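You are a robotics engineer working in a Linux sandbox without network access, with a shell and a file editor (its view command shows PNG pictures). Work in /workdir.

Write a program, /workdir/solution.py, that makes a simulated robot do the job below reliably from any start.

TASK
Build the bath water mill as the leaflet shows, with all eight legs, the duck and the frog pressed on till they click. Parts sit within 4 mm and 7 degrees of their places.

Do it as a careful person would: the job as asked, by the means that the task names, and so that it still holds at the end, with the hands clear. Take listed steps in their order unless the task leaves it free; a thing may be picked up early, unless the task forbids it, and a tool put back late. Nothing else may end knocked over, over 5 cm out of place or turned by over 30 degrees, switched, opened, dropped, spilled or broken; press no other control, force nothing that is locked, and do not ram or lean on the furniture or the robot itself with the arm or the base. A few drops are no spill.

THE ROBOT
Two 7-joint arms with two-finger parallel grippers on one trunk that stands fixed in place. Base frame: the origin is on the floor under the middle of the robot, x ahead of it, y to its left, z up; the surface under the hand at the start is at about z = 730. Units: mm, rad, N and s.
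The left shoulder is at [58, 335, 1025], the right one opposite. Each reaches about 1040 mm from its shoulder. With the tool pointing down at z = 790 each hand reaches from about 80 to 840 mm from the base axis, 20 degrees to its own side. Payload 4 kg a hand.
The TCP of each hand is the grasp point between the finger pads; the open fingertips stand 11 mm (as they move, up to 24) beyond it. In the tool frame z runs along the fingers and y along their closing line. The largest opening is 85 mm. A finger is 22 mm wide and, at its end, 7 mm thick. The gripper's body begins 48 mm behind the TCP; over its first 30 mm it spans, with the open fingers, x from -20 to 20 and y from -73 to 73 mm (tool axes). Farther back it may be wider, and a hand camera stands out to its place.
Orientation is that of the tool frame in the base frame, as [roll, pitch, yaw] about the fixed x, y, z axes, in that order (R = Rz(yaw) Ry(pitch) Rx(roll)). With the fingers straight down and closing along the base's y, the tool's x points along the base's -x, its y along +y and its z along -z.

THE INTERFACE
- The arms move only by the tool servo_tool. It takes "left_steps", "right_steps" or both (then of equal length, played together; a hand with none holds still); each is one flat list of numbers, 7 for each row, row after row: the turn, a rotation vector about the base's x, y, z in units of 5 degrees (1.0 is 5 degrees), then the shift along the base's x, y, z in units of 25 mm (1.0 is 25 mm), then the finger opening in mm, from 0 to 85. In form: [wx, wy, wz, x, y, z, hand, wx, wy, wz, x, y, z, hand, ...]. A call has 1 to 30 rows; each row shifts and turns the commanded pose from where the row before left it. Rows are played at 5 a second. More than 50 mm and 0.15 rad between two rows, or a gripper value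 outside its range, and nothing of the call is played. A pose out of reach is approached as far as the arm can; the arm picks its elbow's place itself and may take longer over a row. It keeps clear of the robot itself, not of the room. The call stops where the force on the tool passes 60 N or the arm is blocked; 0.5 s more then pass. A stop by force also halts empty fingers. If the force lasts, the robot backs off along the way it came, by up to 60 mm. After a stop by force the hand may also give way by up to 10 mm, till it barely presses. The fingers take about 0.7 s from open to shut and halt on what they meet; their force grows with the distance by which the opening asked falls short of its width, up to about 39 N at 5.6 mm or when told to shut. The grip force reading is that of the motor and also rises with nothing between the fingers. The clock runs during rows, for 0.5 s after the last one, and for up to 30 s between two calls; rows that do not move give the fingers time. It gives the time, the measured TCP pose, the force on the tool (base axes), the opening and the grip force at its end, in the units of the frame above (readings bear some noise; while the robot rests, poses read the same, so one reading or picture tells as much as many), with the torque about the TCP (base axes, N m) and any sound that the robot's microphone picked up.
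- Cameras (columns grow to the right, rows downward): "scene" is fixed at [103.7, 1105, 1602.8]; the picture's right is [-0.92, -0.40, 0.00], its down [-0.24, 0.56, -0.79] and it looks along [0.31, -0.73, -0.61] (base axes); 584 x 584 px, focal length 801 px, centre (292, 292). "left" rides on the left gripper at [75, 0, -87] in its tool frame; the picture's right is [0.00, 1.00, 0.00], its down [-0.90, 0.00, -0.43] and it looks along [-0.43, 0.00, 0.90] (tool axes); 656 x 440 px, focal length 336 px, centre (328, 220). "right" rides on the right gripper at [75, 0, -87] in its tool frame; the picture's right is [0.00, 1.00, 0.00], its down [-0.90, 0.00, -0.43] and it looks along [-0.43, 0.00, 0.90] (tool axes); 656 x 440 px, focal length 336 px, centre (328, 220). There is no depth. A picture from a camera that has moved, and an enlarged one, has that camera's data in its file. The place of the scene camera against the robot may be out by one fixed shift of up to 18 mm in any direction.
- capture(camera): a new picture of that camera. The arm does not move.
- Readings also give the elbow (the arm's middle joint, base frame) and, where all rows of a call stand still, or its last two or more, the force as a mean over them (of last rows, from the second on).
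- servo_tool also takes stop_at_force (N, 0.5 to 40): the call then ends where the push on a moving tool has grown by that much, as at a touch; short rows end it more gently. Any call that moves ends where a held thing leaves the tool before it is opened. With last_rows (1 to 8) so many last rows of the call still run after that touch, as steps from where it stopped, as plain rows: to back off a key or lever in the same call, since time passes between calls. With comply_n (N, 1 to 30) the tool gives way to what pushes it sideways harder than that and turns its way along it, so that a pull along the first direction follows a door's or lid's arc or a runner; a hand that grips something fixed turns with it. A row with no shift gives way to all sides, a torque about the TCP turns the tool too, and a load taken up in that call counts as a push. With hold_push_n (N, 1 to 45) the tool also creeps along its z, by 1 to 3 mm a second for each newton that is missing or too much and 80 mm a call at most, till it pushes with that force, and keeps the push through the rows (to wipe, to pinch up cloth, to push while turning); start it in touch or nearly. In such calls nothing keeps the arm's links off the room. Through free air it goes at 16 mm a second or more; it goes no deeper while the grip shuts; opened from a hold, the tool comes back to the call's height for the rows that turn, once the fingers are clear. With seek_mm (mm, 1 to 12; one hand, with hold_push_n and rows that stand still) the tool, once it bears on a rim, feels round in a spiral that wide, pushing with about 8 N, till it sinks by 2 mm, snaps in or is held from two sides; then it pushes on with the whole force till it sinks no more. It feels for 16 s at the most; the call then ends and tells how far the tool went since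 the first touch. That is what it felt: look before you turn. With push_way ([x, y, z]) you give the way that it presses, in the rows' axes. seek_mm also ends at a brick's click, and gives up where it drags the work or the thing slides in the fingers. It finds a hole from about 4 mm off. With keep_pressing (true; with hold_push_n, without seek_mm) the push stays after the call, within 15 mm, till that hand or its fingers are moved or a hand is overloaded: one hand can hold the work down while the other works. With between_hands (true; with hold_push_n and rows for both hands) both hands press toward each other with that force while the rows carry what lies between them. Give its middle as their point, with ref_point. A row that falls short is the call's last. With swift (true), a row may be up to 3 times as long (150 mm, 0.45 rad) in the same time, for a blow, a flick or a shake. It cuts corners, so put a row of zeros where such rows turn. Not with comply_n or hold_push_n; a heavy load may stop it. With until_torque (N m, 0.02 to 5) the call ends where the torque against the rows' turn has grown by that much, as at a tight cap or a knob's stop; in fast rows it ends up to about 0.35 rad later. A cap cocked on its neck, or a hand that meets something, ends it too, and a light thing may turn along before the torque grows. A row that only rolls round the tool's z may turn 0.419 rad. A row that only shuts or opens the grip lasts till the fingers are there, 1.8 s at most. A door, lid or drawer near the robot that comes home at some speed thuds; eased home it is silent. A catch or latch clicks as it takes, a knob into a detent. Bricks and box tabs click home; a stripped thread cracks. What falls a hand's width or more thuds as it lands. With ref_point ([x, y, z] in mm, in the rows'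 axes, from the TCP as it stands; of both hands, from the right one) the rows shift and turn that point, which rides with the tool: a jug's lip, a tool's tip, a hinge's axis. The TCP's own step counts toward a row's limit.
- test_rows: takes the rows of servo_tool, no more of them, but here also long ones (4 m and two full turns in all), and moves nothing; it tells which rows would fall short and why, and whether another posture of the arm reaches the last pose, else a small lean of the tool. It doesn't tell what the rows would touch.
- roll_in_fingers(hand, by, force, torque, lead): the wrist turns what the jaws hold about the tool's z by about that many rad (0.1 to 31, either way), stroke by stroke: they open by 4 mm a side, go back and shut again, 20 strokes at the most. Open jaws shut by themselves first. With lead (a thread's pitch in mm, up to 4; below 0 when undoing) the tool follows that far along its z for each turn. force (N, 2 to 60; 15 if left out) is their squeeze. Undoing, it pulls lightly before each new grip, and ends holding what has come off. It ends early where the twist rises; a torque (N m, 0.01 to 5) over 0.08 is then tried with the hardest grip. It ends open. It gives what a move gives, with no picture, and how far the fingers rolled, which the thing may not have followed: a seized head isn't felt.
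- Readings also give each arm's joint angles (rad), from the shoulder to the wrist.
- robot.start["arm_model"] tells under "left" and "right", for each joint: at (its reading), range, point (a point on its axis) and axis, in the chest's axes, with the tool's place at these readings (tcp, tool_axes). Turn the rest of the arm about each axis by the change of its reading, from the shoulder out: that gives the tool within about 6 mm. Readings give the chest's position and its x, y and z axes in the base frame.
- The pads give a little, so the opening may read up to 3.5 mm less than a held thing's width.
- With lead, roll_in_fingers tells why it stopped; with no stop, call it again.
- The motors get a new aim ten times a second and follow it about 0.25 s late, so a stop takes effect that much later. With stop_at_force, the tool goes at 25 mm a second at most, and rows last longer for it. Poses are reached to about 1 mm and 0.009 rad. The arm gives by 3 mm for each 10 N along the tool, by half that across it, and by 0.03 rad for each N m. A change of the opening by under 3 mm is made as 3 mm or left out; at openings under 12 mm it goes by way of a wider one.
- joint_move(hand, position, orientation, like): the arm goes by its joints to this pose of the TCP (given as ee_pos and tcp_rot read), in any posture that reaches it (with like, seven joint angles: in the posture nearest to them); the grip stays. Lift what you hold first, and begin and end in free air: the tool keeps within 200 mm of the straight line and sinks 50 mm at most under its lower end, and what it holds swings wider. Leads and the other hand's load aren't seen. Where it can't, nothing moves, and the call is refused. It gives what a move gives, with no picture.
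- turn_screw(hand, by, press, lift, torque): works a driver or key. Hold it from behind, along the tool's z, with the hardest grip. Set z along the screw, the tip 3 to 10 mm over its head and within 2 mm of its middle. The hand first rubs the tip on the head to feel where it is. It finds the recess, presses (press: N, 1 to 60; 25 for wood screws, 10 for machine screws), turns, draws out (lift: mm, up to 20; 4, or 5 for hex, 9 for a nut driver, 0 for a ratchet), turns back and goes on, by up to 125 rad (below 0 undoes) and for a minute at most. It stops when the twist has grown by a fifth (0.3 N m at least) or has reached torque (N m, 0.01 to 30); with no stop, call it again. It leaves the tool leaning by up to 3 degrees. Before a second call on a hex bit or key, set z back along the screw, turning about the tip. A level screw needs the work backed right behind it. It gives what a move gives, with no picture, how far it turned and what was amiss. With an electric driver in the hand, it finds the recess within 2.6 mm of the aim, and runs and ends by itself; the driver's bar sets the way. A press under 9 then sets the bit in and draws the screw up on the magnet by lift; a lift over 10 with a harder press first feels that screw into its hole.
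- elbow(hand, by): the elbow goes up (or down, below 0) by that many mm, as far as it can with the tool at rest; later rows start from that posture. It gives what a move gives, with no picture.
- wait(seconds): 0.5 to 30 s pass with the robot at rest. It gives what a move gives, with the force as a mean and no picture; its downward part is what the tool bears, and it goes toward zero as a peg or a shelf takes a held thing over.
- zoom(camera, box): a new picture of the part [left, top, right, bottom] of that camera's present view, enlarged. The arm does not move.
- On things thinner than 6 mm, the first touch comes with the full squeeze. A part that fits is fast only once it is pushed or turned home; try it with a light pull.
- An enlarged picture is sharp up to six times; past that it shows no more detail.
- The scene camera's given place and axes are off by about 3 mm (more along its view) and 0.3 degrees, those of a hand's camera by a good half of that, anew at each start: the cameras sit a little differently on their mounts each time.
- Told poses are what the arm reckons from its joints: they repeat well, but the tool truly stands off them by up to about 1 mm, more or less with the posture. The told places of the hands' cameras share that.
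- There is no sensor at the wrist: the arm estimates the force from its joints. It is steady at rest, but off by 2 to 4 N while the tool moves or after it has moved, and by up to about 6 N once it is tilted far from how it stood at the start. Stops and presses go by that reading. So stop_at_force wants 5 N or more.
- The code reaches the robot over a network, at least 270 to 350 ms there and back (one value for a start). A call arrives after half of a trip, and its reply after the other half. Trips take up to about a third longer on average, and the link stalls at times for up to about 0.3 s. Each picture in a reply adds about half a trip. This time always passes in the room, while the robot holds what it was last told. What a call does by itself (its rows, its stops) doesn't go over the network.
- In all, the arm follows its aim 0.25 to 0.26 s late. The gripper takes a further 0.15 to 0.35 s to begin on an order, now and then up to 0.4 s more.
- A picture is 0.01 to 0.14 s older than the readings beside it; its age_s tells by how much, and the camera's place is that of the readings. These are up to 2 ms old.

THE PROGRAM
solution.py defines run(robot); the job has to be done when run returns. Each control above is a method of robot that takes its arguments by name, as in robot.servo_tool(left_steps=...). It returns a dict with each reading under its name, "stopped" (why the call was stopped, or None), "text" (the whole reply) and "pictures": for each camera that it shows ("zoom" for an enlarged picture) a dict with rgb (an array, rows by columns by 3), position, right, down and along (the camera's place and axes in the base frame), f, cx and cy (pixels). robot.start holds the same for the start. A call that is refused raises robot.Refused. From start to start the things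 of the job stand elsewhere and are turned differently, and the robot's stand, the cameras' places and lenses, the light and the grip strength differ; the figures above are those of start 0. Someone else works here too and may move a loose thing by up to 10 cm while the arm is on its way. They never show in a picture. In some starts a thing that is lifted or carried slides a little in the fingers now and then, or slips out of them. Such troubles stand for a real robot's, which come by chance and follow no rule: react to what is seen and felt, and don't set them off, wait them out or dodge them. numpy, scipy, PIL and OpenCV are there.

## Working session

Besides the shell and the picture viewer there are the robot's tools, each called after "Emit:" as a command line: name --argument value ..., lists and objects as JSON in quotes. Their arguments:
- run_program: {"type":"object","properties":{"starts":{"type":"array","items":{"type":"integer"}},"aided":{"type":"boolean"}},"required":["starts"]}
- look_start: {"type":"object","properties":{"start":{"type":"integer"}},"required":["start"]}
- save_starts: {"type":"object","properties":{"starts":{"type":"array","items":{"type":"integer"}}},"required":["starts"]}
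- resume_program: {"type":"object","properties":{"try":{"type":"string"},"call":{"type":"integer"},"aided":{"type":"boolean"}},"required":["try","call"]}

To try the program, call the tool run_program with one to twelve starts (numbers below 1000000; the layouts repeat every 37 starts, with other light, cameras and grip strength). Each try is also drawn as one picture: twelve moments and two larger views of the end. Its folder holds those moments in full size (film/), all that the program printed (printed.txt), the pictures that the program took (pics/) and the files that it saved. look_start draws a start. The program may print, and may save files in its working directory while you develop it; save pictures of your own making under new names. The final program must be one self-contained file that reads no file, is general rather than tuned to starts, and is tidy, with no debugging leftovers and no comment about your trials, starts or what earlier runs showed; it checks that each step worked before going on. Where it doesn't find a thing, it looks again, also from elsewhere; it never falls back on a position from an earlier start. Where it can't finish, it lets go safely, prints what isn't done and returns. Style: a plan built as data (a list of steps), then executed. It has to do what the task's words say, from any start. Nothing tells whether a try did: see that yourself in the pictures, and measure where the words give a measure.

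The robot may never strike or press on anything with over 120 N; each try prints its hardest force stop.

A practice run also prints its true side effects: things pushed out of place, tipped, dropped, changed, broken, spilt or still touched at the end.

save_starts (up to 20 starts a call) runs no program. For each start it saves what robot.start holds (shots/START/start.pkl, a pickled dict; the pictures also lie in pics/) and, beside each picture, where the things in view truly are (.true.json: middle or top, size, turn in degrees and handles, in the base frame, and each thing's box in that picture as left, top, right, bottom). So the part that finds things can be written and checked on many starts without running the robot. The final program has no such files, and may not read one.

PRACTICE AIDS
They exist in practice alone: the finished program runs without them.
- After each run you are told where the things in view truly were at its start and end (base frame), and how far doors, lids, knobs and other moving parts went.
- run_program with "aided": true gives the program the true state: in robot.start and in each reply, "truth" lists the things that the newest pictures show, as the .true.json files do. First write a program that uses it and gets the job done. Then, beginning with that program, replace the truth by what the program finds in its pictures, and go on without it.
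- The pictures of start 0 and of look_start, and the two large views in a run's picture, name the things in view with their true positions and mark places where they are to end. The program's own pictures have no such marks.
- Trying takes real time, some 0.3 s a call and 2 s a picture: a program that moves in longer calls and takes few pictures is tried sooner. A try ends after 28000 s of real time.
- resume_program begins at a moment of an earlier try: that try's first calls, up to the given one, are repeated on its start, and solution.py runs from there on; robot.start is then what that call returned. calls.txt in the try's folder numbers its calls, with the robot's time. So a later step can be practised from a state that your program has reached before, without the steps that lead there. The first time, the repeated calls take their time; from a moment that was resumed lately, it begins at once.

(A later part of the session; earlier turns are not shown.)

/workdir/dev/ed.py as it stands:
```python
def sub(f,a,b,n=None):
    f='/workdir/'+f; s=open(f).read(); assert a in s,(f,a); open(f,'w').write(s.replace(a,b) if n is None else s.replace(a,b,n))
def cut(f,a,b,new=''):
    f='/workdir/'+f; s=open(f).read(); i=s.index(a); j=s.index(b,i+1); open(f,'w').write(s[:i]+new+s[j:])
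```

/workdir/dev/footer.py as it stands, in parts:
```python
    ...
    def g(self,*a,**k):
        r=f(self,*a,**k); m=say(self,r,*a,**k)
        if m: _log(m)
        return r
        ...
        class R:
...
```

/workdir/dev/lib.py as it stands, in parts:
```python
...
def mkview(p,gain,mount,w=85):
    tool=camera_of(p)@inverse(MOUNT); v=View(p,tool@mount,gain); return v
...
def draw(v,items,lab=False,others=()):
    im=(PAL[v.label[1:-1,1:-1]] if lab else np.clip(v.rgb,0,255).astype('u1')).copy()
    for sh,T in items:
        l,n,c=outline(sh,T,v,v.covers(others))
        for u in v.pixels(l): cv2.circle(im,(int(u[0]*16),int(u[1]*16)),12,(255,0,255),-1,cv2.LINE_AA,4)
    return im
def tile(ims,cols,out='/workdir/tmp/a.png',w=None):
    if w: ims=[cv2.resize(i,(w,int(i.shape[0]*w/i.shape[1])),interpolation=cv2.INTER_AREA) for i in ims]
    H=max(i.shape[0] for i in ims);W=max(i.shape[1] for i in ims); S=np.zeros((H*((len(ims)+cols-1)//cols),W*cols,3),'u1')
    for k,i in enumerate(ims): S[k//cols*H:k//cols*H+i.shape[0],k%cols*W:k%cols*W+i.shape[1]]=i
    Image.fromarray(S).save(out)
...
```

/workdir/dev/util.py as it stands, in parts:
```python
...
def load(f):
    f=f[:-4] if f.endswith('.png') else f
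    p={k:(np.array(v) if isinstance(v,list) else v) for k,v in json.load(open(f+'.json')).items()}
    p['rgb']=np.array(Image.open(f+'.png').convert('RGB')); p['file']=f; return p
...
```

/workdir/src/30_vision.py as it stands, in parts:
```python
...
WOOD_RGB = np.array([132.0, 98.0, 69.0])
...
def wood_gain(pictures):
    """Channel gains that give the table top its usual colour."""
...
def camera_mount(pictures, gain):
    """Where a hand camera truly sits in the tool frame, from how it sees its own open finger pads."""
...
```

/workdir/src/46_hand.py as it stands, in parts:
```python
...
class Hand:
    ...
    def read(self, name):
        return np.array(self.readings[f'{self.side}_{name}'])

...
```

```bash
cd /workdir; cat src/30_vision.py; cat dev/lib.py
```

```text
# ---------------------------------------------------------------- pictures

WOOD_RGB = np.array([132.0, 98.0, 69.0])
HUES = [  # colour, hue from, hue to, least saturation
    (WOOD, 12, 31, 0.25), (TAN, 31, 42, 0.33), (RED, -4, 12, 0.4), (PINK, -50, -4, 0.2), (ORANGE, 13, 31, 0.67),
    (YELLOW, 37, 62, 0.67), (YELLOW, 41.5, 62, 0.52), (YELLOW, 43, 55, 0.43), (GREEN, 68, 145, 0.25),
    (TEAL, 168, 203, 0.25), (BLUE, 207, 250, 0.28), (RUST, 12, 20, 0.58)]
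PAINTS = (RED, PINK, ORANGE, YELLOW, GREEN, TEAL, BLUE, RUST)
PASSES_FOR = np.eye(13, dtype=bool)  # rust is red that mirrors the wood, or orange in the shade
PASSES_FOR[RUST, [RED, ORANGE]] = True
MOUNT = pose((75, 0, -87.3), np.array([[0, 1, 0], [-0.9026, 0, -0.4304], [-0.4304, 0, 0.9026]]).T)
Silhouette = namedtuple('Silhouette', 'colour corners normals offsets box faces')
Fit = namedtuple('Fit', 'pose share count drifts doubts', defaults=((), ()))


def wood_gain(pictures):
    """Channel gains that give the table top its usual colour."""
    rgb = np.concatenate([cv2.blur(p['rgb'], (5, 5))[::4, ::4].reshape(-1, 3) for p in pictures]).astype('f4')
    h, s, v = cv2.cvtColor(rgb[None] / 255, cv2.COLOR_RGB2HSV)[0].T
    wood = (h > 10) & (h < 48) & (s > 0.25) & (s < 0.67) & (v > 0.15)
    if wood.sum() < 200:
        return np.ones(3)
    return WOOD_RGB / rgb[wood & (h < np.percentile(h[wood], 70))].mean(0)


def camera_of(picture):
    return pose(picture['position'], np.array([picture[k] for k in ('right', 'down', 'along')], float).T)


class View:
    """One picture with its camera, and a colour class for each pixel. DARK means hidden, as by a finger."""

    def __init__(self, picture, camera, gain, dark=0.5, black=0.06):
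        self.camera, self.f, self.centre = camera, picture['f'], np.array([picture['cx'], picture['cy']]) - 0.5
        self.rgb = cv2.GaussianBlur(picture['rgb'].astype('f4') * gain.astype('f4'), (0, 0), 0.7)
        self.size = np.array(self.rgb.shape[1::-1])
        h, s, v = cv2.split(cv2.cvtColor(self.rgb / 255, cv2.COLOR_RGB2HSV))
        h = (h + 90) % 360 - 90
        label = np.zeros(h.shape, 'u1')
        for colour, low, high, least in HUES:
            label[(h >= low) & (h < high) & (s > least)] = colour
        label[(s < 0.24) & (v > 0.5)] = WHITE
        grey = ((s < 0.3) & (v < dark) & ~np.isin(label, PAINTS)) | (v < black)
        label[cv2.morphologyEx(grey.astype('u1'), cv2.MORPH_OPEN, np.ones((5, 5), 'u1')) > 0] = DARK
        self.label = np.pad(label, 1, constant_values=DARK)
        self.known, self.hands, self.doubt = {}, [], None

    def shift(self, by):
        self.camera, self.known = shifted(self.camera, by), {}

    def pixels(self, local):
        return local[..., :2] * (self.f / np.maximum(local[..., 2:], 1e-3)) + self.centre

    def classes(self, uv):
        i = np.clip(uv + 1.5, 0, self.size + 1).astype(int)
        return self.label[i[..., 1], i[..., 0]]

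    def at(self, points):
        return self.classes(self.pixels(apply(inverse(self.camera), points)))

    def covers(self, things):
        """The silhouettes of the hands and of these things, which may hide others."""
        keys = [(id(t.shape), t.pose.tobytes()) for t in things]
        for key, thing in zip(keys, things):
                self.known[key] = silhouettes(thing.shape.solids, thing.pose, self)
        return self.hands + [s for key in keys for s in self.known[key]]


def before_camera(local, near=15.0):
    """Cuts a convex solid at the camera's near plane."""
    front = local[:, 2] > near
    if front.all() or not front.any():
        return local[front]
    a, b = local[front][:, None], local[~front][None]
    cut = a + (b - a) * (a[..., 2:] - near) / (a[..., 2:] - b[..., 2:])
    return np.concatenate([local[front], cut.reshape(-1, 3)])


def silhouette(view, colour, local, faces=None):
    """A convex solid's outline: its corners (camera frame) and the outward normals and offsets of its sides."""
    uv = view.pixels(local)
    order = cv2.convexHull(uv.astype('f4'), returnPoints=False)[:, 0]
    side = uv[np.roll(order, -1)] - uv[order]
    normals = unit(side[:, ::-1] * (1, -1))
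    return Silhouette(colour, local[order], normals, np.sum(normals * uv[order], 1), (uv.min(0), uv.max(0)), faces)


def silhouettes(solids, where, view):
    to_camera, found = inverse(view.camera) @ where, []
    for part in solids:
        part = moved(part, to_camera)
        local = before_camera(part.corners)
        if len(local) > 2:
            found.append(silhouette(view, part.colour, local, part.planes[part.planes[:, 3] > 0]))
    return [s for s in found if (s.box[1] > 0).all() and (s.box[0] < view.size).all()]


def along(outer, spacing):
    """Evenly spaced points on a silhouette, with its normals there."""
    side = np.roll(outer.corners, -1, 0) - outer.corners
    length = np.linalg.norm(side, axis=1) + 1e-9
    ends = np.cumsum(length)
    at = np.arange(spacing / 2, ends[-1], spacing)
    i = np.searchsorted(ends, at)
    return outer.corners[i] + side[i] * (1 - (ends[i] - at) / length[i])[:, None], outer.normals[i]


def uncovered(view, local, normal, colours, covers, alike=True):
    """Which outline points are neither behind a cover nor (with alike) against one of their own colour."""
    uv = view.pixels(local) + 2 * normal
    keep = np.all((uv > 5) & (uv < view.size - 6), 1)
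    keep &= (view.classes(uv + normal) != DARK) | ((colours == WHITE) & (view.classes(uv - 5 * normal) != DARK))
    if not covers:
        return keep
    boxes = np.array([c.box for c in covers])
    near = np.all((uv > boxes[:, :1] - 2) & (uv < boxes[:, 1:] + 2), -1)
    for k in np.flatnonzero((near & keep).any(1)):
        cover, test = covers[k], np.flatnonzero(near[k] & keep)
        outside = (uv[test] @ cover.normals.T - cover.offsets).max(1, initial=-1)
        same = (colours[test] == abs(cover.colour)) & alike
        keep[test[same & (outside < 0)]] = False
        test = test[~same & (outside < 1)]
        if len(test):
            keep[test] = (local[test] @ cover.faces[:, :3].T + cover.faces[:, 3]).max(1, initial=-9) > -0.3
    return keep


def outline(shape, where, view, covers=()):
    """The visible points of a shape's outline: camera-frame points, outward normals in the picture, colours."""
    spacing = np.clip(shape.reach / 22, 1.2, 3.0)
    own = silhouettes(shape.solids, where, view)
    found = [(*along(s, spacing), s.colour) for s in own if s.colour > 0]
    if not found:
        return np.zeros((0, 3)), np.zeros((0, 2)), np.zeros(0, int)
    local, normal = np.concatenate([f[0] for f in found]), np.concatenate([f[1] for f in found])
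    colours = np.concatenate([np.full(len(f[0]), f[2]) for f in found])
    covers = own + list(covers)
    keep = uncovered(view, local, normal, colours, covers)
    pieces = [(local[keep], normal[keep], colours[keep])]
    to_camera = inverse(view.camera) @ where
    for colour, top, bottom in shape.holes:
        top, bottom = apply(to_camera, top), apply(to_camera, bottom)
        if min(top[:, 2].min(), bottom[:, 2].min()) > 15:
            rim, out = along(silhouette(view, colour, top), spacing / 2)
            far = silhouette(view, colour, bottom)
            colours = np.full(len(rim), colour)
            keep = ((view.pixels(rim) - 2 * out) @ far.normals.T - far.offsets).max(1) < -2
            keep &= uncovered(view, rim, -out, colours, covers, alike=False)
            pieces.append((rim[keep], -out[keep], colours[keep]))
    return [np.concatenate(column) for column in zip(*pieces)]


def find_edges(view, uv, normal, colours, reach):
    """How many pixels outward the colour's edge lies from each point (NaN: none within reach)."""
    t = np.arange(-reach - 3, reach + 4)
    seen = view.classes(uv[:, None] + t[:, None] * normal[:, None])
    inside = np.cumsum(PASSES_FOR[seen, colours[:, None]], 1)
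    inside = np.pad(inside, ((0, 0), (1, 0)))
    step = (2 * inside[:, 3:-3] - inside[:, :-6] - inside[:, 6:]) / 3
    at = t[2:-3] + 0.5
    best = np.argmax(np.where(step > 0.6, step - 0.6 * np.abs(at) / reach, -9), 1)
    rows = np.arange(len(uv))
    valid = (step[rows, best] > 0.6) & ((seen[rows, best + 5] != DARK) | (colours == WHITE))
    fine = at[best][:, None] + np.arange(-3, 3.1, 0.5)
    spots = (uv[:, None] + fine[..., None] * normal[:, None]).astype('f4')
    rgb = cv2.remap(view.rgb, spots[..., 0], spots[..., 1], cv2.INTER_LINEAR, borderMode=cv2.BORDER_REPLICATE)
    way = unit(rgb[:, :2].mean(1) - rgb[:, -2:].mean(1))
    slope = np.maximum(np.sum((rgb[:, :-2] - rgb[:, 2:]) * way[:, None], -1), 0)
    slope = np.maximum(slope - 0.35 * slope.max(1, keepdims=True), 0) + 1e-6
    return np.where(valid, np.sum(slope * fine[:, 1:-1], 1) / slope.sum(1), np.nan)


def edge_terms(shape, where, view, covers, reach_mm):
    """The outline's misses in mm, their derivatives by a turn and a shift, pixel sizes, and its point count."""
    local, normal, colours = outline(shape, where, view, covers)
    if len(local) == 0:
        return np.zeros(0), np.zeros((0, 6)), np.zeros(0), 0
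    scale = local[:, 2] / view.f
    reach = int(np.clip(reach_mm / np.median(scale), 2.5, 70))
    miss = find_edges(view, view.pixels(local), normal, colours, reach) * scale
    ok = ~np.isnan(miss)
    local, normal = local[ok], normal[ok]
    way = np.c_[normal, -np.sum(normal * local[:, :2], 1) / local[:, 2]] @ view.camera[:3, :3].T
    arm = apply(view.camera, local) - point(where, shape.middle)
    return miss[ok], np.c_[np.cross(arm, way), way], scale[ok], len(ok)


COARSE = (9, 6, 4, 2.5, 1.5, 1, 0.8)
FREE = (30, 30, 30, 30, 30, 30)
LEVEL = (0.5, 0.5, 30, 30, 30, 30)
FLAT = (0.1, 0.1, 20, 30, 30, 0.3)


def fit(shape, start, views, others=(), spread=FREE, reaches=COARSE, axes=np.eye(3), slack=0.8, depth=0.012):
    """Moves a shape until its outline lies on its colours' edges; tells which share of the outline then does.

    spread: how far (degrees about, mm along the axes) it is expected to be from the start.
    reaches: within how many mm each round looks for the edges.
    slack, depth: how far each view may be out, in mm (unless it has a doubt of its own) and along its sight, as a
    share of the distance. These drifts are estimated along with the pose; doubts are their covariances.
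    """
    where, axes = start, np.kron(np.eye(2), axes)
    stiff = axes @ np.diag(1 / (np.array(spread) * np.repeat([np.pi / 180, 1], 3)) ** 2) @ axes.T
    covers = [v.covers(others) for v in views]
    sights = [depth * (point(start, shape.middle) - v.camera[:3, 3]) for v in views]
    firm = [np.linalg.inv((mm ** 2 * np.eye(3) if v.doubt is None else v.doubt) + np.outer(s, s))
            for v, s, mm in zip(views, sights, np.broadcast_to(slack, len(views)))]
    drifts = np.zeros((len(views), 3))
    for reach in reaches:
        terms = [edge_terms(shape, shifted(where, d), v, c, reach) for v, c, d in zip(views, covers, drifts)]
        terms = [(miss + slope[:, 3:] @ d, slope, scale, n) for (miss, slope, scale, n), d in zip(terms, drifts)]
        off = np.r_[log_rot(start[:3, :3] @ where[:3, :3].T), point(start, shape.middle) - point(where, shape.middle)]
        move = np.zeros(6)
        for band in (1.0, 0.25, 0.1):
            lhs, rhs, parts = stiff, stiff @ off, []
            for (miss, slope, scale, _), drift, hold in zip(terms, drifts, firm):
                rest = miss - slope @ move - slope[:, 3:] @ drift
                noise = 0.5 * scale + 0.06
                weight = 1 / (1 + (rest / np.maximum(band * reach, noise)) ** 2) ** 2
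                weight /= 4 * noise ** 2 + (0.4 * max(reach - 1.5, 0)) ** 2
                h, g = slope.T @ (slope * weight[:, None]), slope.T @ (weight * miss)
                give = np.linalg.inv(h[3:, 3:] + hold)
                lhs, rhs = lhs + h - h[:, 3:] @ give @ h[3:], rhs + g - h[:, 3:] @ give @ g[3:]
                parts.append((give, h, g))
            move = np.linalg.solve(lhs, rhs)
            drifts = [give @ (g[3:] - h[3:] @ move) for give, h, g in parts]
        where = shifted(turned(where, exp_rot(move[:3]), point(where, shape.middle)), move[3:])
    hits = sum(np.sum(np.abs(miss - slope @ move - slope[:, 3:] @ d) < np.maximum(0.6, 0.9 * scale))
               for (miss, slope, scale, _), d in zip(terms, drifts))
    count = sum(t[3] for t in terms)
    return Fit(where, hits / (count + 5), count, drifts, [give for give, _, _ in parts])


def camera_mount(pictures, gain):
    """Where a hand camera truly sits in the tool frame, from how it sees its own open finger pads."""
    solids = []
    for side in (-1, 1):
        solids += [(DARK, pad_corners((side * 42.5, side * 49), 10.7) + (0.2, 0, 0.2)),
                   (-DARK, grid((-10, 10), (side * 46.5, side * 57.5), (-45, 6))),
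                   (-DARK, grid((-20, 20), (side * 38.5, side * 57.5), (-45, -24)))]
    pads, views = Shape(solids), [View(picture, MOUNT, gain, dark=0.58, black=0.33) for picture in pictures]
    fits = [fit(pads, start, views, (), (0.01, 0.01, 0.01, 4, 4, 4), (5, 3, 2, 1, 0.8, 0.8), slack=0.01, depth=0)
            for start in pose(grid((-2.5, 2.5), (-1.5, 1.5), (-4, 0, 4)))]
    return shifted(MOUNT, -max(fits, key=lambda f: f.share * f.count).pose[:3, 3])
import sys,time; sys.path.insert(0,'/workdir/dev')
from util import *
for f in sorted(glob.glob('/workdir/src/*.py')): exec(compile(open(f).read(),f,'exec'))
np.set_printoptions(suppress=True,precision=2,linewidth=180)
PAL=np.array([(90,90,90),(90,60,40),(190,160,110),(255,0,0),(255,130,220),(255,130,0),(255,255,0),(0,220,0),(0,200,200),(0,0,255),(255,255,255),(0,0,0),(60,0,90)],'u1')
def mkview(p,gain,mount,w=85):
    tool=camera_of(p)@inverse(MOUNT); v=View(p,tool@mount,gain); return v
def survey_views(s):
    d=sorted(glob.glob(f'/workdir/runs/0[12][3569]_start{s}/rec.pkl'))[-1][:-7]; out=[]
    for h in('left','right'):
        fs=sorted(glob.glob(d+f'pics/0[0-9][0-9]_{h}.png'))[:10]; p0=load(fs[0]); ps=[load(f) for f in fs[1:7]]; g=wood_gain(ps); m=camera_mount(ps,g)
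        out+=[mkview(load(f),g,m) for f in fs[1:]]
    return out,[]
def draw(v,items,lab=False,others=()):
    im=(PAL[v.label[1:-1,1:-1]] if lab else np.clip(v.rgb,0,255).astype('u1')).copy()
    for sh,T in items:
        l,n,c=outline(sh,T,v,v.covers(others))
        for u in v.pixels(l): cv2.circle(im,(int(u[0]*16),int(u[1]*16)),12,(255,0,255),-1,cv2.LINE_AA,4)
    return im
def tile(ims,cols,out='/workdir/tmp/a.png',w=None):
    if w: ims=[cv2.resize(i,(w,int(i.shape[0]*w/i.shape[1])),interpolation=cv2.INTER_AREA) for i in ims]
    H=max(i.shape[0] for i in ims);W=max(i.shape[1] for i in ims); S=np.zeros((H*((len(ims)+cols-1)//cols),W*cols,3),'u1')
    for k,i in enumerate(ims): S[k//cols*H:k//cols*H+i.shape[0],k%cols*W:k%cols*W+i.shape[1]]=i
    Image.fromarray(S).save(out)
def rpy(T): return Rotation.from_matrix(T[:3,:3]).as_euler('xyz',degrees=True).round(1)
```

```bash
cd /workdir/dev; cat > ../tmp/v449.py <<'E'
from lib import *
d='/workdir/runs/051_start449/'
ims=[]
for h in('left','right'):
    fs=sorted(glob.glob(d+f'pics/0[0-9][0-9]_{h}.png'))[:7]; ps=[load(f) for f in fs[1:7]]; g=wood_gain(ps); m=camera_mount(ps,g); print(h,g,m[:3,3])
    for p in ps[1:4]:
        v=mkview(p,g,m); ims+=[p['rgb'],draw(v,[],lab=True)]
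tile(ims,4,w=480)
E
python3 -c "import sys;sys.path.insert(0,'.');exec(open('../tmp/v449.py').read())"; head -40 ../runs/051_start449/printed.txt; cat ../src/60_bench.py
```

```text
left [0.9  1.04 1.04] [ 73.38  -2.52 -85.81]
right [1.26 1.22 1.22] [ 75.07  -0.99 -87.59]
6 done; Step 2: the mill is not where it was. Step 2: the fingers met something by the red leg. Step 3: no loose beam is known. Step 3: the fingers missed the beam. Step 3: the beam is not where it was. Step 3: the beam has moved. Step 3: the beam is not where it was. Step 3: the beam is not where it was. S [9558 c4249] END real 6092
# ---------------------------------------------------------------- the table as the robot knows it

CONTENTS = [LEAFLET, BASE, LEG_BOARD, WHEEL_BOARD, DECK, ORANGE_WHEEL, PINK_WHEEL, BEAM, BEAM, HOPPER, HOPPER, DUCK,
            *[RED_LEG] * 4, *[GREEN_LEG] * 4, FROG]
HOVERS = np.array([25, 50, 80, 110, 140, 180, 230])


class Bench:
    """Keeps track of all things, looks at them, and moves the hands through free air."""

    def __init__(self, robot):
        readings = dict(robot.start)
        self.hands = [Hand(robot, side, readings) for side in ('left', 'right')]
        self.hands[0].other, self.hands[1].other = self.hands[1], self.hands[0]
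        self.things = [Thing(kind) for kind in CONTENTS]
        self.base, self.table, self.surveys = self.things[CONTENTS.index(BASE)], None, 0

    def known(self, *without):
        return [t for t in self.things if t.pose is not None and t not in without]

    def loose(self):
        return [t for t in self.known() if t.kind in HANDLING and t.step is None]

    def built(self):
        return [self.base] + [t for t in self.things if t.step is not None]

    def relief(self, *without):
        return Relief(self.known(*without, *(hand.held for hand in self.hands)))

    def put_mill(self, where):
        change = where @ inverse(self.base.pose)
        for thing in self.built():
            thing.pose = change @ thing.pose
        self.base.pose = where

    # -- moving

    def hovers(self, hand, relief, tool, like):
        """Free ways out from a tool pose, up or up and back: (length, pose, the posture there nearest to like)."""
        found = [(0, tool, like)]
        for way, extra in ((EZ, 0), (unit(EZ - 1.5 * tool[:3, 2] * (1, 1, 0)), 20)):
            tools = shifted(tool, np.outer(HOVERS, way))
            postures, room, _ = hand.chain.postures(tools)
            nearest = (np.abs(postures - like).sum(-1) + 99 * (room < 0.05)).argmin(1)
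            track = shifted(tool, np.outer(np.arange(0, HOVERS[-1] + 1, 5), way))
            free = np.minimum.accumulate(relief.clearance(track, hand.body))
            found += [(mm + extra, tools[i], postures[i, k]) for i, (mm, k) in enumerate(zip(HOVERS, nearest))
                      if room[i, k] > 0.05 and np.abs(postures[i, k] - like).max() < 1.2
                      and (not extra or (way[2] < 0.98 and free[mm // 5] >= free[0]))]
        return found

    def is_free(self, hand, relief, path, spare=15):
        """Whether a line of postures keeps off the other arm, the trunk and all things, with some mm to spare."""
        tools, elbows, _ = hand.chain.forward(path)
        bones, body = hand.chain.bones(tools, elbows), hand.body
        body = Skin(body.points, np.maximum(body.coarseness, (spare + 7) / 4))
        least = min(ARMS_APART - 35 + spare, separation(hand.bones, hand.other.bones) - 5)
        return (separation(bones, hand.other.bones).min() > least and bones[:, 6:, 0].min() > 115 + spare
                and relief.clearance(shifted(tools, -spare * EZ), body).min() > 4)

    def route(self, hand, relief, tool, posture, goal):
        """The lowest way up, across by the joints and down to a pose: (pose to rise to, posture to go to), or None."""
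        postures, room, _ = hand.chain.postures(goal[None])
        swivel = hand.ease(goal[None], 0)[1][0]
        ends = self.hovers(hand, relief, goal, postures[0, swivel]) if room[0, swivel] > 0.05 else []
        pairs = itertools.product(self.hovers(hand, relief, tool, posture), ends)
        for (_, above, start), (_, _, end) in sorted(pairs, key=lambda pair: pair[0][0] + pair[1][0]):
            if self.is_free(hand, relief, line(start, end)):
                return above, end
        return None

    def routes(self, hand, relief, goal):
        """One route to a pose, or else two by way of a place high up, or none."""
        direct = self.route(hand, relief, hand.tool, hand.posture, goal)
        if direct:
            return [direct]
        places = grid((480, 380), (0, -130, 130), [1060]) + goal[1, 3] * EY
        for via in [*pose(places, goal[:3, :3]), pose((430, 280 * hand.sign, 1080), DOWN)]:
            first = self.route(hand, relief, hand.tool, hand.posture, via)
            second = first and self.route(hand, relief, hand.chain.forward(first[1])[0], first[1], goal)
            if second:
                return [first, second]
        return []

    def cross(self, hand, relief, above, end):
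        """Follows a route; tells whether it could."""
        if apart(hand.tool, above)[0] > 5:
            hand.glide(above)
        path = line(hand.posture, end)
        return self.is_free(hand, relief, path, 5) and hand.swing(path[1:])

    def unwind(self, hand, relief):
        """Rises a little, and brings the arm into a roomy posture for the same tool pose."""
        hand.back_off(30)
        (postures,), (room,), _ = hand.chain.postures(hand.tool[None])
        for k in np.argsort(0.05 * np.abs(postures - hand.posture).sum(1) - np.minimum(room, 0.3)):
            path = line(hand.posture, postures[k])
            if room[k] > 0 and self.is_free(hand, relief, path, 5) and hand.swing(path[1:]):
                return

    def travel(self, hand, goal, guard=None):
        """Takes a hand to a pose, from above."""
        relief = self.relief()
        for _ in range(4):
            routes = self.routes(hand, relief, goal)
            if routes and all(self.cross(hand, relief, *route) for route in routes):
                return hand.go(goal, guard=guard)
            self.unwind(hand, relief)
        hand.shunned.append(goal)
        raise Mishap(f'no free way for the {hand.side} hand')

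    def choose_posts(self):
        """Each hand's post is off to its side, from where its camera sees the mill."""
        for hand in self.hands:
            headings = hand.sign * np.arange(85, 126, 10)
            tools = viewpoints(self.base.middle + 70 * EZ, (480, 560, 640), (52, 60), headings, twists=(0,))
            outward = hand.sign * tools[:, 1, 3]
            hand.other.post, kept = None, hand.other.post
            cost, swivel = hand.ease(tools, 0)
            hand.other.post = kept
            low = self.relief().clearance(shifted(tools, -60 * EZ), hand_skin(WIDE)) < 4
            k = np.argmin(cost + np.abs(outward - 430) / 60 + 9 * low)
            hand.post, hand.bias = tools[k], None
            hand.post_bones = hand.chain.bones(tools[k], hand.chain.postures(tools[k:k + 1])[2][0, swivel[k]])

    def park(self, hand):
        if max(apart(hand.tool, hand.post)) > 8:
            self.travel(hand, hand.post)
        if hand.held is None:
            hand.fingers(WIDE)

    # -- looking

    def overview(self):
        """Pictures from a lattice of places high over the table, a little elsewhere each time."""
        free = [hand for hand in self.hands if hand.held is None]
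        dx, dy = [(0, 0), (-50, 70), (40, -60)][self.surveys % 3]
        columns = (450, 150) if len(free) == 2 else (400, 140, -80)
        places = [(x, y) for k, x in enumerate((310, 460, 610)) for y in (columns if k % 2 == 0 else columns[::-1])]
        views = []
        for hand in self.hands:
            if self.surveys:
                self.park(hand)
            else:
                hand.go(pose((450, 450 * hand.sign, HIGH + 20), DOWN), 45)
        for hand in free:
            pictures = []
            for x, y in places:
                goal = pose((x + dx, (y + dy) * hand.sign, HIGH), DOWN)
                if self.surveys and not pictures:
                    self.travel(hand, goal)
                hand.glide(goal, 45)
                pictures.append(hand.picture())
            if self.surveys:
                self.park(hand)
            else:
                hand.gain = wood_gain(pictures)
                hand.mount = camera_mount(pictures, hand.gain)
                hand.glide(pose((450, 450 * hand.sign, HIGH + 20), DOWN), 45)
            views += map(hand.view_of, pictures)
        self.surveys += 1
        return views

    def take_stock(self, views):
        """Finds again what was known, and searches for the rest."""
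        votes = Votes(views, 92 + max([t.middle[2] - TABLE for t in self.built()[1:]], default=0))
        self.table = self.table or votes.table()
        votes.keep_over(self.table)
        held = [hand.held for hand in self.hands]
        for thing in self.things:
            if thing.step is None and thing not in held:
                self.locate(thing, views, votes)
            if thing.pose is not None:
                votes.strike_out(thing)
        for thing in self.loose():
            if thing not in held:
                thing.pose = refine(thing.kind, thing.pose, views, self.known(thing), COARSE[2:]).pose

    def locate(self, thing, views, votes):
        """Looks for a thing where it was last seen, and else all over the table."""
        kind, found = thing.kind, None
        others = self.known(thing) if thing is not self.base else self.known(*self.built())
        if thing.pose is not None:
            found = refine(kind, thing.pose, views, self.known(thing))
            if found.count < 30 or (kind not in HANDLING and thing is not self.base):
                return
        if found is None or found.share < 0.7 * kind.sure:
            again = search(kind, votes, views, others)
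            if found is None or found.share < kind.sure / 2 or (again and again.share > found.share):
                found = again
        if thing is not self.base:
            thing.pose = found and found.pose
        elif found and len(self.built()) > 1:
            self.put_mill(nearest_twin(BASE, found.pose, thing.pose))
        elif found:
            thing.pose = front_forward(found.pose, views)

    def survey(self):
        """Looks over the whole table, again from elsewhere while something is missing."""
        for _ in range(3):
            self.take_stock(self.overview())
            if self.base.pose is None:
                self.surveys = 0
                continue
            self.choose_posts()
            if all(t.pose is not None for t in self.things if t.kind in HANDLING):
                return

    def inspect(self, thing, hand=None):
        """Looks closely at a loose thing and its neighbours from two sides."""
        middle, views = thing.middle, []
        hand = hand or self.hands[int(middle[1] < 0)]
        tools = viewpoints(middle, thing.shape.reach + np.array([190, 280]), (26, 38))
        sights = (tools @ MOUNT)[:, :3, 3] - middle
        rays = middle + unit(sights)[:, None] * np.arange(20, 200, 6)[:, None]
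        cost = 4 * (self.relief(thing).height(rays) > rays[..., 2]).any(1) + np.linalg.norm(sights, axis=1) / 40
        for _ in range(2):
            k = self.face(hand, tools, cost)
            views.append(hand.view(middle, thing.shape.reach + 35))
            cost += np.interp(angle(sights, sights[k]), (0, 44, 45), (12, 3, 0))
        near = sorted((t for t in self.loose() if np.linalg.norm(t.middle - middle) < thing.shape.reach + 35),
                      key=lambda t: t is thing)
        for each in near:
            found = refine(each.kind, each.pose, views, self.known(each))
            if found.share > 0.6 * each.kind.sure and found.count > 40:
                each.pose = found.pose
            elif each is thing:
                thing.pose = None
                raise Mishap(f'the {thing.kind.name} is not where it was')

    def watch(self, hand):
        """The mill as this hand's camera and that of the other, at its post, see it; both views are brought into
        line. While the hand is empty it has the better view, and sets the other camera's bias."""
        mill, observer = self.built(), hand.other
        middle = self.base.middle + (max(t.middle[2] for t in mill) - TABLE + 25) / 2 * EZ
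        views = [hand.view(), observer.view(middle, 145)]
        views[1].shift(0 if observer.bias is None else observer.bias)
        rigid = [t for t in mill if t.step is None or t.step.clicks]
        shape, others = joined([(t.shape, inverse(self.base.pose) @ t.pose) for t in rigid]), self.known(*rigid)
        start = shifted(self.base.pose, (TABLE - self.base.pose[2, 3]) * EZ)
        found = fit(shape, start, views[1:], others, FLAT)
        if hand.held is None:
            slack, depth = (0.5, 3 if observer.bias is None else 1), 0.012
        else:
            slack, depth = (0.7, 0.4), 0.004
        found = fit(shape, found.pose, views, others, FLAT, COARSE[1:], slack=slack, depth=depth)
        if found.share < 0.45:
            raise Lost('the mill is not where it was')
        aside = found.drifts[0] * (1, 1, 0)  # the mill's height is known better than any view tells it
        views[1].shift(aside - found.drifts[1])
        for view, doubt in zip(views, found.doubts):
            view.doubt = doubt + 0.15 ** 2 * np.eye(3)
        if hand.held is None:
            observer.bias = (0 if observer.bias is None else observer.bias) + aside - found.drifts[1]
        self.put_mill(shifted(found.pose, aside))
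        return views

    def face(self, hand, tools, extra=0):
        """Takes an empty hand to the handiest of some viewpoints; tells which."""
        cost, swivel = hand.ease(tools, 0)
        cost += np.where(self.relief().clearance(shifted(tools, -25 * EZ), hand_skin(WIDE)) > 4, extra, np.inf)
        postures = hand.chain.postures(tools)[0][np.arange(len(tools)), swivel]
        k = np.argmin(cost + 0.6 * np.abs(postures - hand.posture).max(1))
        self.park(hand.other)
        self.travel(hand, tools[k])
        hand.fingers(WIDE)
        return k

    def look_at_mill(self, hand):
        self.face(hand, viewpoints(self.base.middle + 30 * EZ, (290, 350), (15, 30)))
        return self.watch(hand)
```

View /workdir/tmp/a.png

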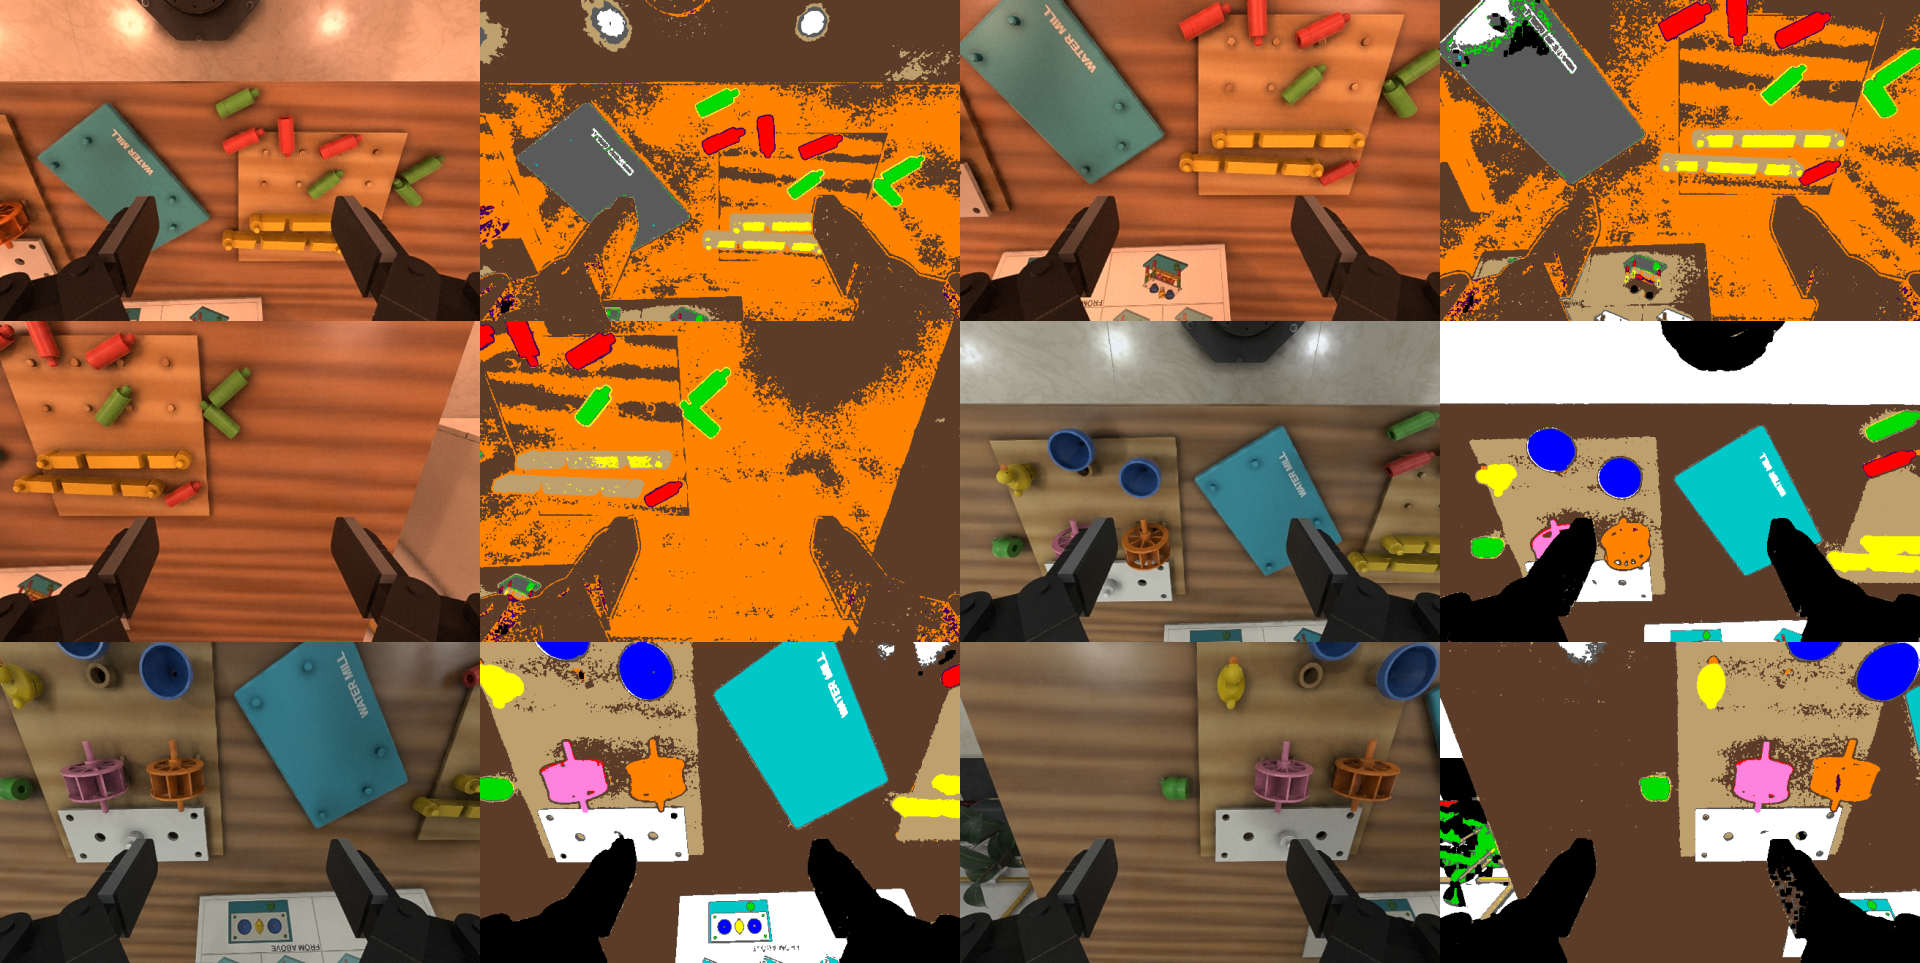

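```bash
cd /workdir/dev; cat ../tmp/mounts3.py; nproc; free -g; cat > ../tmp/gains.py <<'E'
import sys;sys.path.insert(0,'/workdir/dev')
from lib import *
import pickle,os
from multiprocessing import Pool
def new_gain(pictures):
    rgb = np.concatenate([cv2.blur(p['rgb'], (5, 5))[::4, ::4].reshape(-1, 3) for p in pictures]).astype('f4')
    gain = WOOD_RGB / np.median(rgb, 0)
    gs=[gain]
    for _ in range(3):
        h, s, v = cv2.cvtColor((rgb * gain / 255).astype('f4')[None], cv2.COLOR_RGB2HSV)[0].T
        wood = (h > 10) & (h < 48) & (s > 0.25) & (s < 0.67) & (v > 0.15)
        gain = WOOD_RGB / rgb[wood & (h < np.percentile(h[wood], 70))].mean(0)
        gs.append(gain)
    return gs
def one(a):
    d,h=a
    fs=sorted(glob.glob(d+f'/pics/0[0-9][0-9]_{h}.png'))[:7]
    if len(fs)<7: return None
    ps=[load(f) for f in fs[1:7]]
    return d,h,wood_gain(ps),new_gain(ps)
ds={}
for d in sorted(glob.glob('/workdir/runs/*_start*')):
    if int(os.path.basename(d)[:3])>=13: ds.setdefault(d.split('start')[-1],d)
with Pool(4) as p: R=[r for r in p.map(one,[(d,h) for d in ds.values() for h in('left','right')]) if r]
pickle.dump(R,open('/workdir/tmp/gains.pkl','wb'))
print(len(R))
def ch(g): return np.array([g[0]/g[1],g[2]/g[1],g[1]])
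D=np.array([[ch(g)/ch(r[2]) for g in r[3]] for r in R])
print(np.median(D,0)); print(D.std(0))
for i in np.argsort(-np.abs(np.log(D[:,-1,:2])).max(1))[:14]: print(R[i][0][-12:],R[i][1],R[i][2],R[i][3][0],R[i][3][-1],D[i,-1])
G=np.array([ch(r[3][-1]) for r in R]); print(np.percentile(G,[0,1,5,50,95,99,100],axis=0))
E
python3 ../tmp/gains.py
```

```text
import sys; sys.path.insert(0,'/workdir/dev')
from lib import *
np.set_printoptions(suppress=True,precision=1,linewidth=200)
solids=[]
for side in (-1, 1):
    solids += [(DARK, pad_corners((side * 42.5, side * 49), 10.7) + (0.3, 0, 0)),
               (-DARK, grid((-10, 10), (side * 46.5, side * 57.5), (-45, 6))),
               (-DARK, grid((-20, 20), (side * 38.5, side * 57.5), (-45, -24)))]
SH=Shape(solids)
def pics(d,side):
    fs=sorted((f for f in glob.glob(d+f'/pics/*_{side}.png')),key=lambda f:int(f.split('/')[-1].split('_')[0]))[:10]
    return [load(f) for f in fs]
if __name__=='__main__':
  ims=[]
  for r,side in (('044_start327','left'),('040_start296','left'),('040_start302','right'),('040_start298','left')):
    ps=pics('/workdir/runs/'+r,side); g=wood_gain(ps[1:])
    mean=np.mean([p['rgb'] for p in ps[1:]],0)
    v=View(dict(ps[0],rgb=mean),MOUNT,g,dark=0.58)
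    ims+=[np.clip(v.rgb,0,255).astype('u1')[220:],PAL[v.label[1:-1,1:-1]][220:]]
    for uv in((195,315),(175,300),(230,320),(455,315),(475,300),(420,320),(195,255)):
        print(r,uv,v.rgb[uv[1],uv[0]].round(),end=' ')
    print()
  tile(ims,2)
2
               total        used        free      shared  buff/cache   available
Mem:               3           0           3           0           0           3
Swap:              0           0           0
332
[[1.05 1.02 0.93]
 [1.01 0.99 1.  ]
 [1.   1.   1.  ]
 [1.   1.   1.  ]]
[[0.02 0.03 0.02]
 [0.01 0.02 0.01]
 [0.01 0.02 0.01]
 [0.01 0.02 0.01]]
051_start449 left [0.9  1.04 1.04] [0.8  1.1  1.47] [0.83 1.21 1.56] [0.8  1.29 1.16]
040_start312 left [0.98 1.05 1.08] [0.95 1.01 1.11] [0.97 1.08 1.16] [0.97 1.04 1.03]
/024_start58 right [0.89 0.96 0.99] [0.81 0.86 0.9 ] [0.83 0.92 0.97] [0.98 1.03 0.95]
045_start436 left [0.93 0.98 1.01] [0.87 0.88 0.96] [0.9  0.97 1.02] [0.98 1.02 0.99]
/024_start82 left [1.   1.06 1.02] [0.93 0.93 0.95] [0.99 1.06 1.04] [0.99 1.02 1.  ]
/021_start44 left [1.02 1.09 1.1 ] [0.99 1.02 1.08] [1.01 1.1  1.13] [0.98 1.02 1.01]
s/013_start4 right [1.01 1.08 1.13] [0.96 1.01 1.06] [0.99 1.08 1.14] [0.99 1.01 1.  ]
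/024_start76 right [1.08 0.96 0.85] [1.05 0.88 0.77] [1.08 0.95 0.83] [1.01 0.99 0.99]
/015_start12 left [1.11 0.95 0.85] [1.07 0.85 0.78] [1.1  0.94 0.83] [1.01 0.99 0.99]
/028_start33 left [1.03 0.97 0.92] [1.01 0.89 0.87] [1.02 0.95 0.89] [1.01 0.99 0.98]
/019_start41 right [0.99 0.93 0.92] [0.96 0.88 0.86] [0.98 0.91 0.89] [1.01 0.99 0.98]
045_start411 left [0.99 0.94 0.86] [0.95 0.84 0.8 ] [0.99 0.92 0.84] [1.01 0.99 0.99]
045_start411 right [1.04 0.99 0.91] [1.02 0.94 0.86] [1.04 0.99 0.89] [1.01 0.99 0.99]
040_start298 right [1.1  0.99 0.89] [1.07 0.92 0.81] [1.1  0.99 0.88] [1.01 0.99 1.  ]
[[0.69 0.88 0.7 ]
 [0.92 0.89 0.79]
 [0.95 0.91 0.84]
 [1.   0.98 1.01]
 [1.06 1.05 1.19]
 [1.1  1.07 1.32]
 [1.17 1.29 2.01]]
```

```bash
cd /workdir/dev; python3 - <<'E'
from ed import *
sub('src/30_vision.py','''    """Channel gains that give the table top its usual colour."""
    rgb = np.concatenate([cv2.blur(p['rgb'], (5, 5))[::4, ::4].reshape(-1, 3) for p in pictures]).astype('f4')
    h, s, v = cv2.cvtColor(rgb[None] / 255, cv2.COLOR_RGB2HSV)[0].T
    wood = (h > 10) & (h < 48) & (s > 0.25) & (s < 0.67) & (v > 0.15)
    if wood.sum() < 200:
        return np.ones(3)
    return WOOD_RGB / rgb[wood & (h < np.percentile(h[wood], 70))].mean(0)
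''','''    """Channel gains that give the table top, which fills most of these pictures, its usual colour."""
    rgb = np.concatenate([cv2.blur(p['rgb'], (5, 5))[::4, ::4].reshape(-1, 3) for p in pictures]) + 0.01
    gain = WOOD_RGB / np.median(rgb, 0)
    for _ in range(3):
        h, s, v = cv2.cvtColor((rgb * gain / 255).astype('f4')[None], cv2.COLOR_RGB2HSV)[0].T
        wood = (h > 10) & (h < 48) & (s > 0.25) & (s < 0.67) & (v > 0.15)
        if wood.sum() > 200:
            gain = WOOD_RGB / rgb[wood & (h < np.percentile(h[wood], 70))].mean(0)
    return gain
''')
E
grep -n "wood_gain" ../src/*; python3 -c "import sys;sys.path.insert(0,'.');exec(open('../tmp/v449.py').read())"
```

```text
../src/30_vision.py:16:def wood_gain(pictures):
../src/60_bench.py:157:                hand.gain = wood_gain(pictures)
left [0.83 1.21 1.56] [ 73.38  -2.52 -85.82]
right [1.26 1.21 1.21] [ 75.07  -0.99 -87.59]
```

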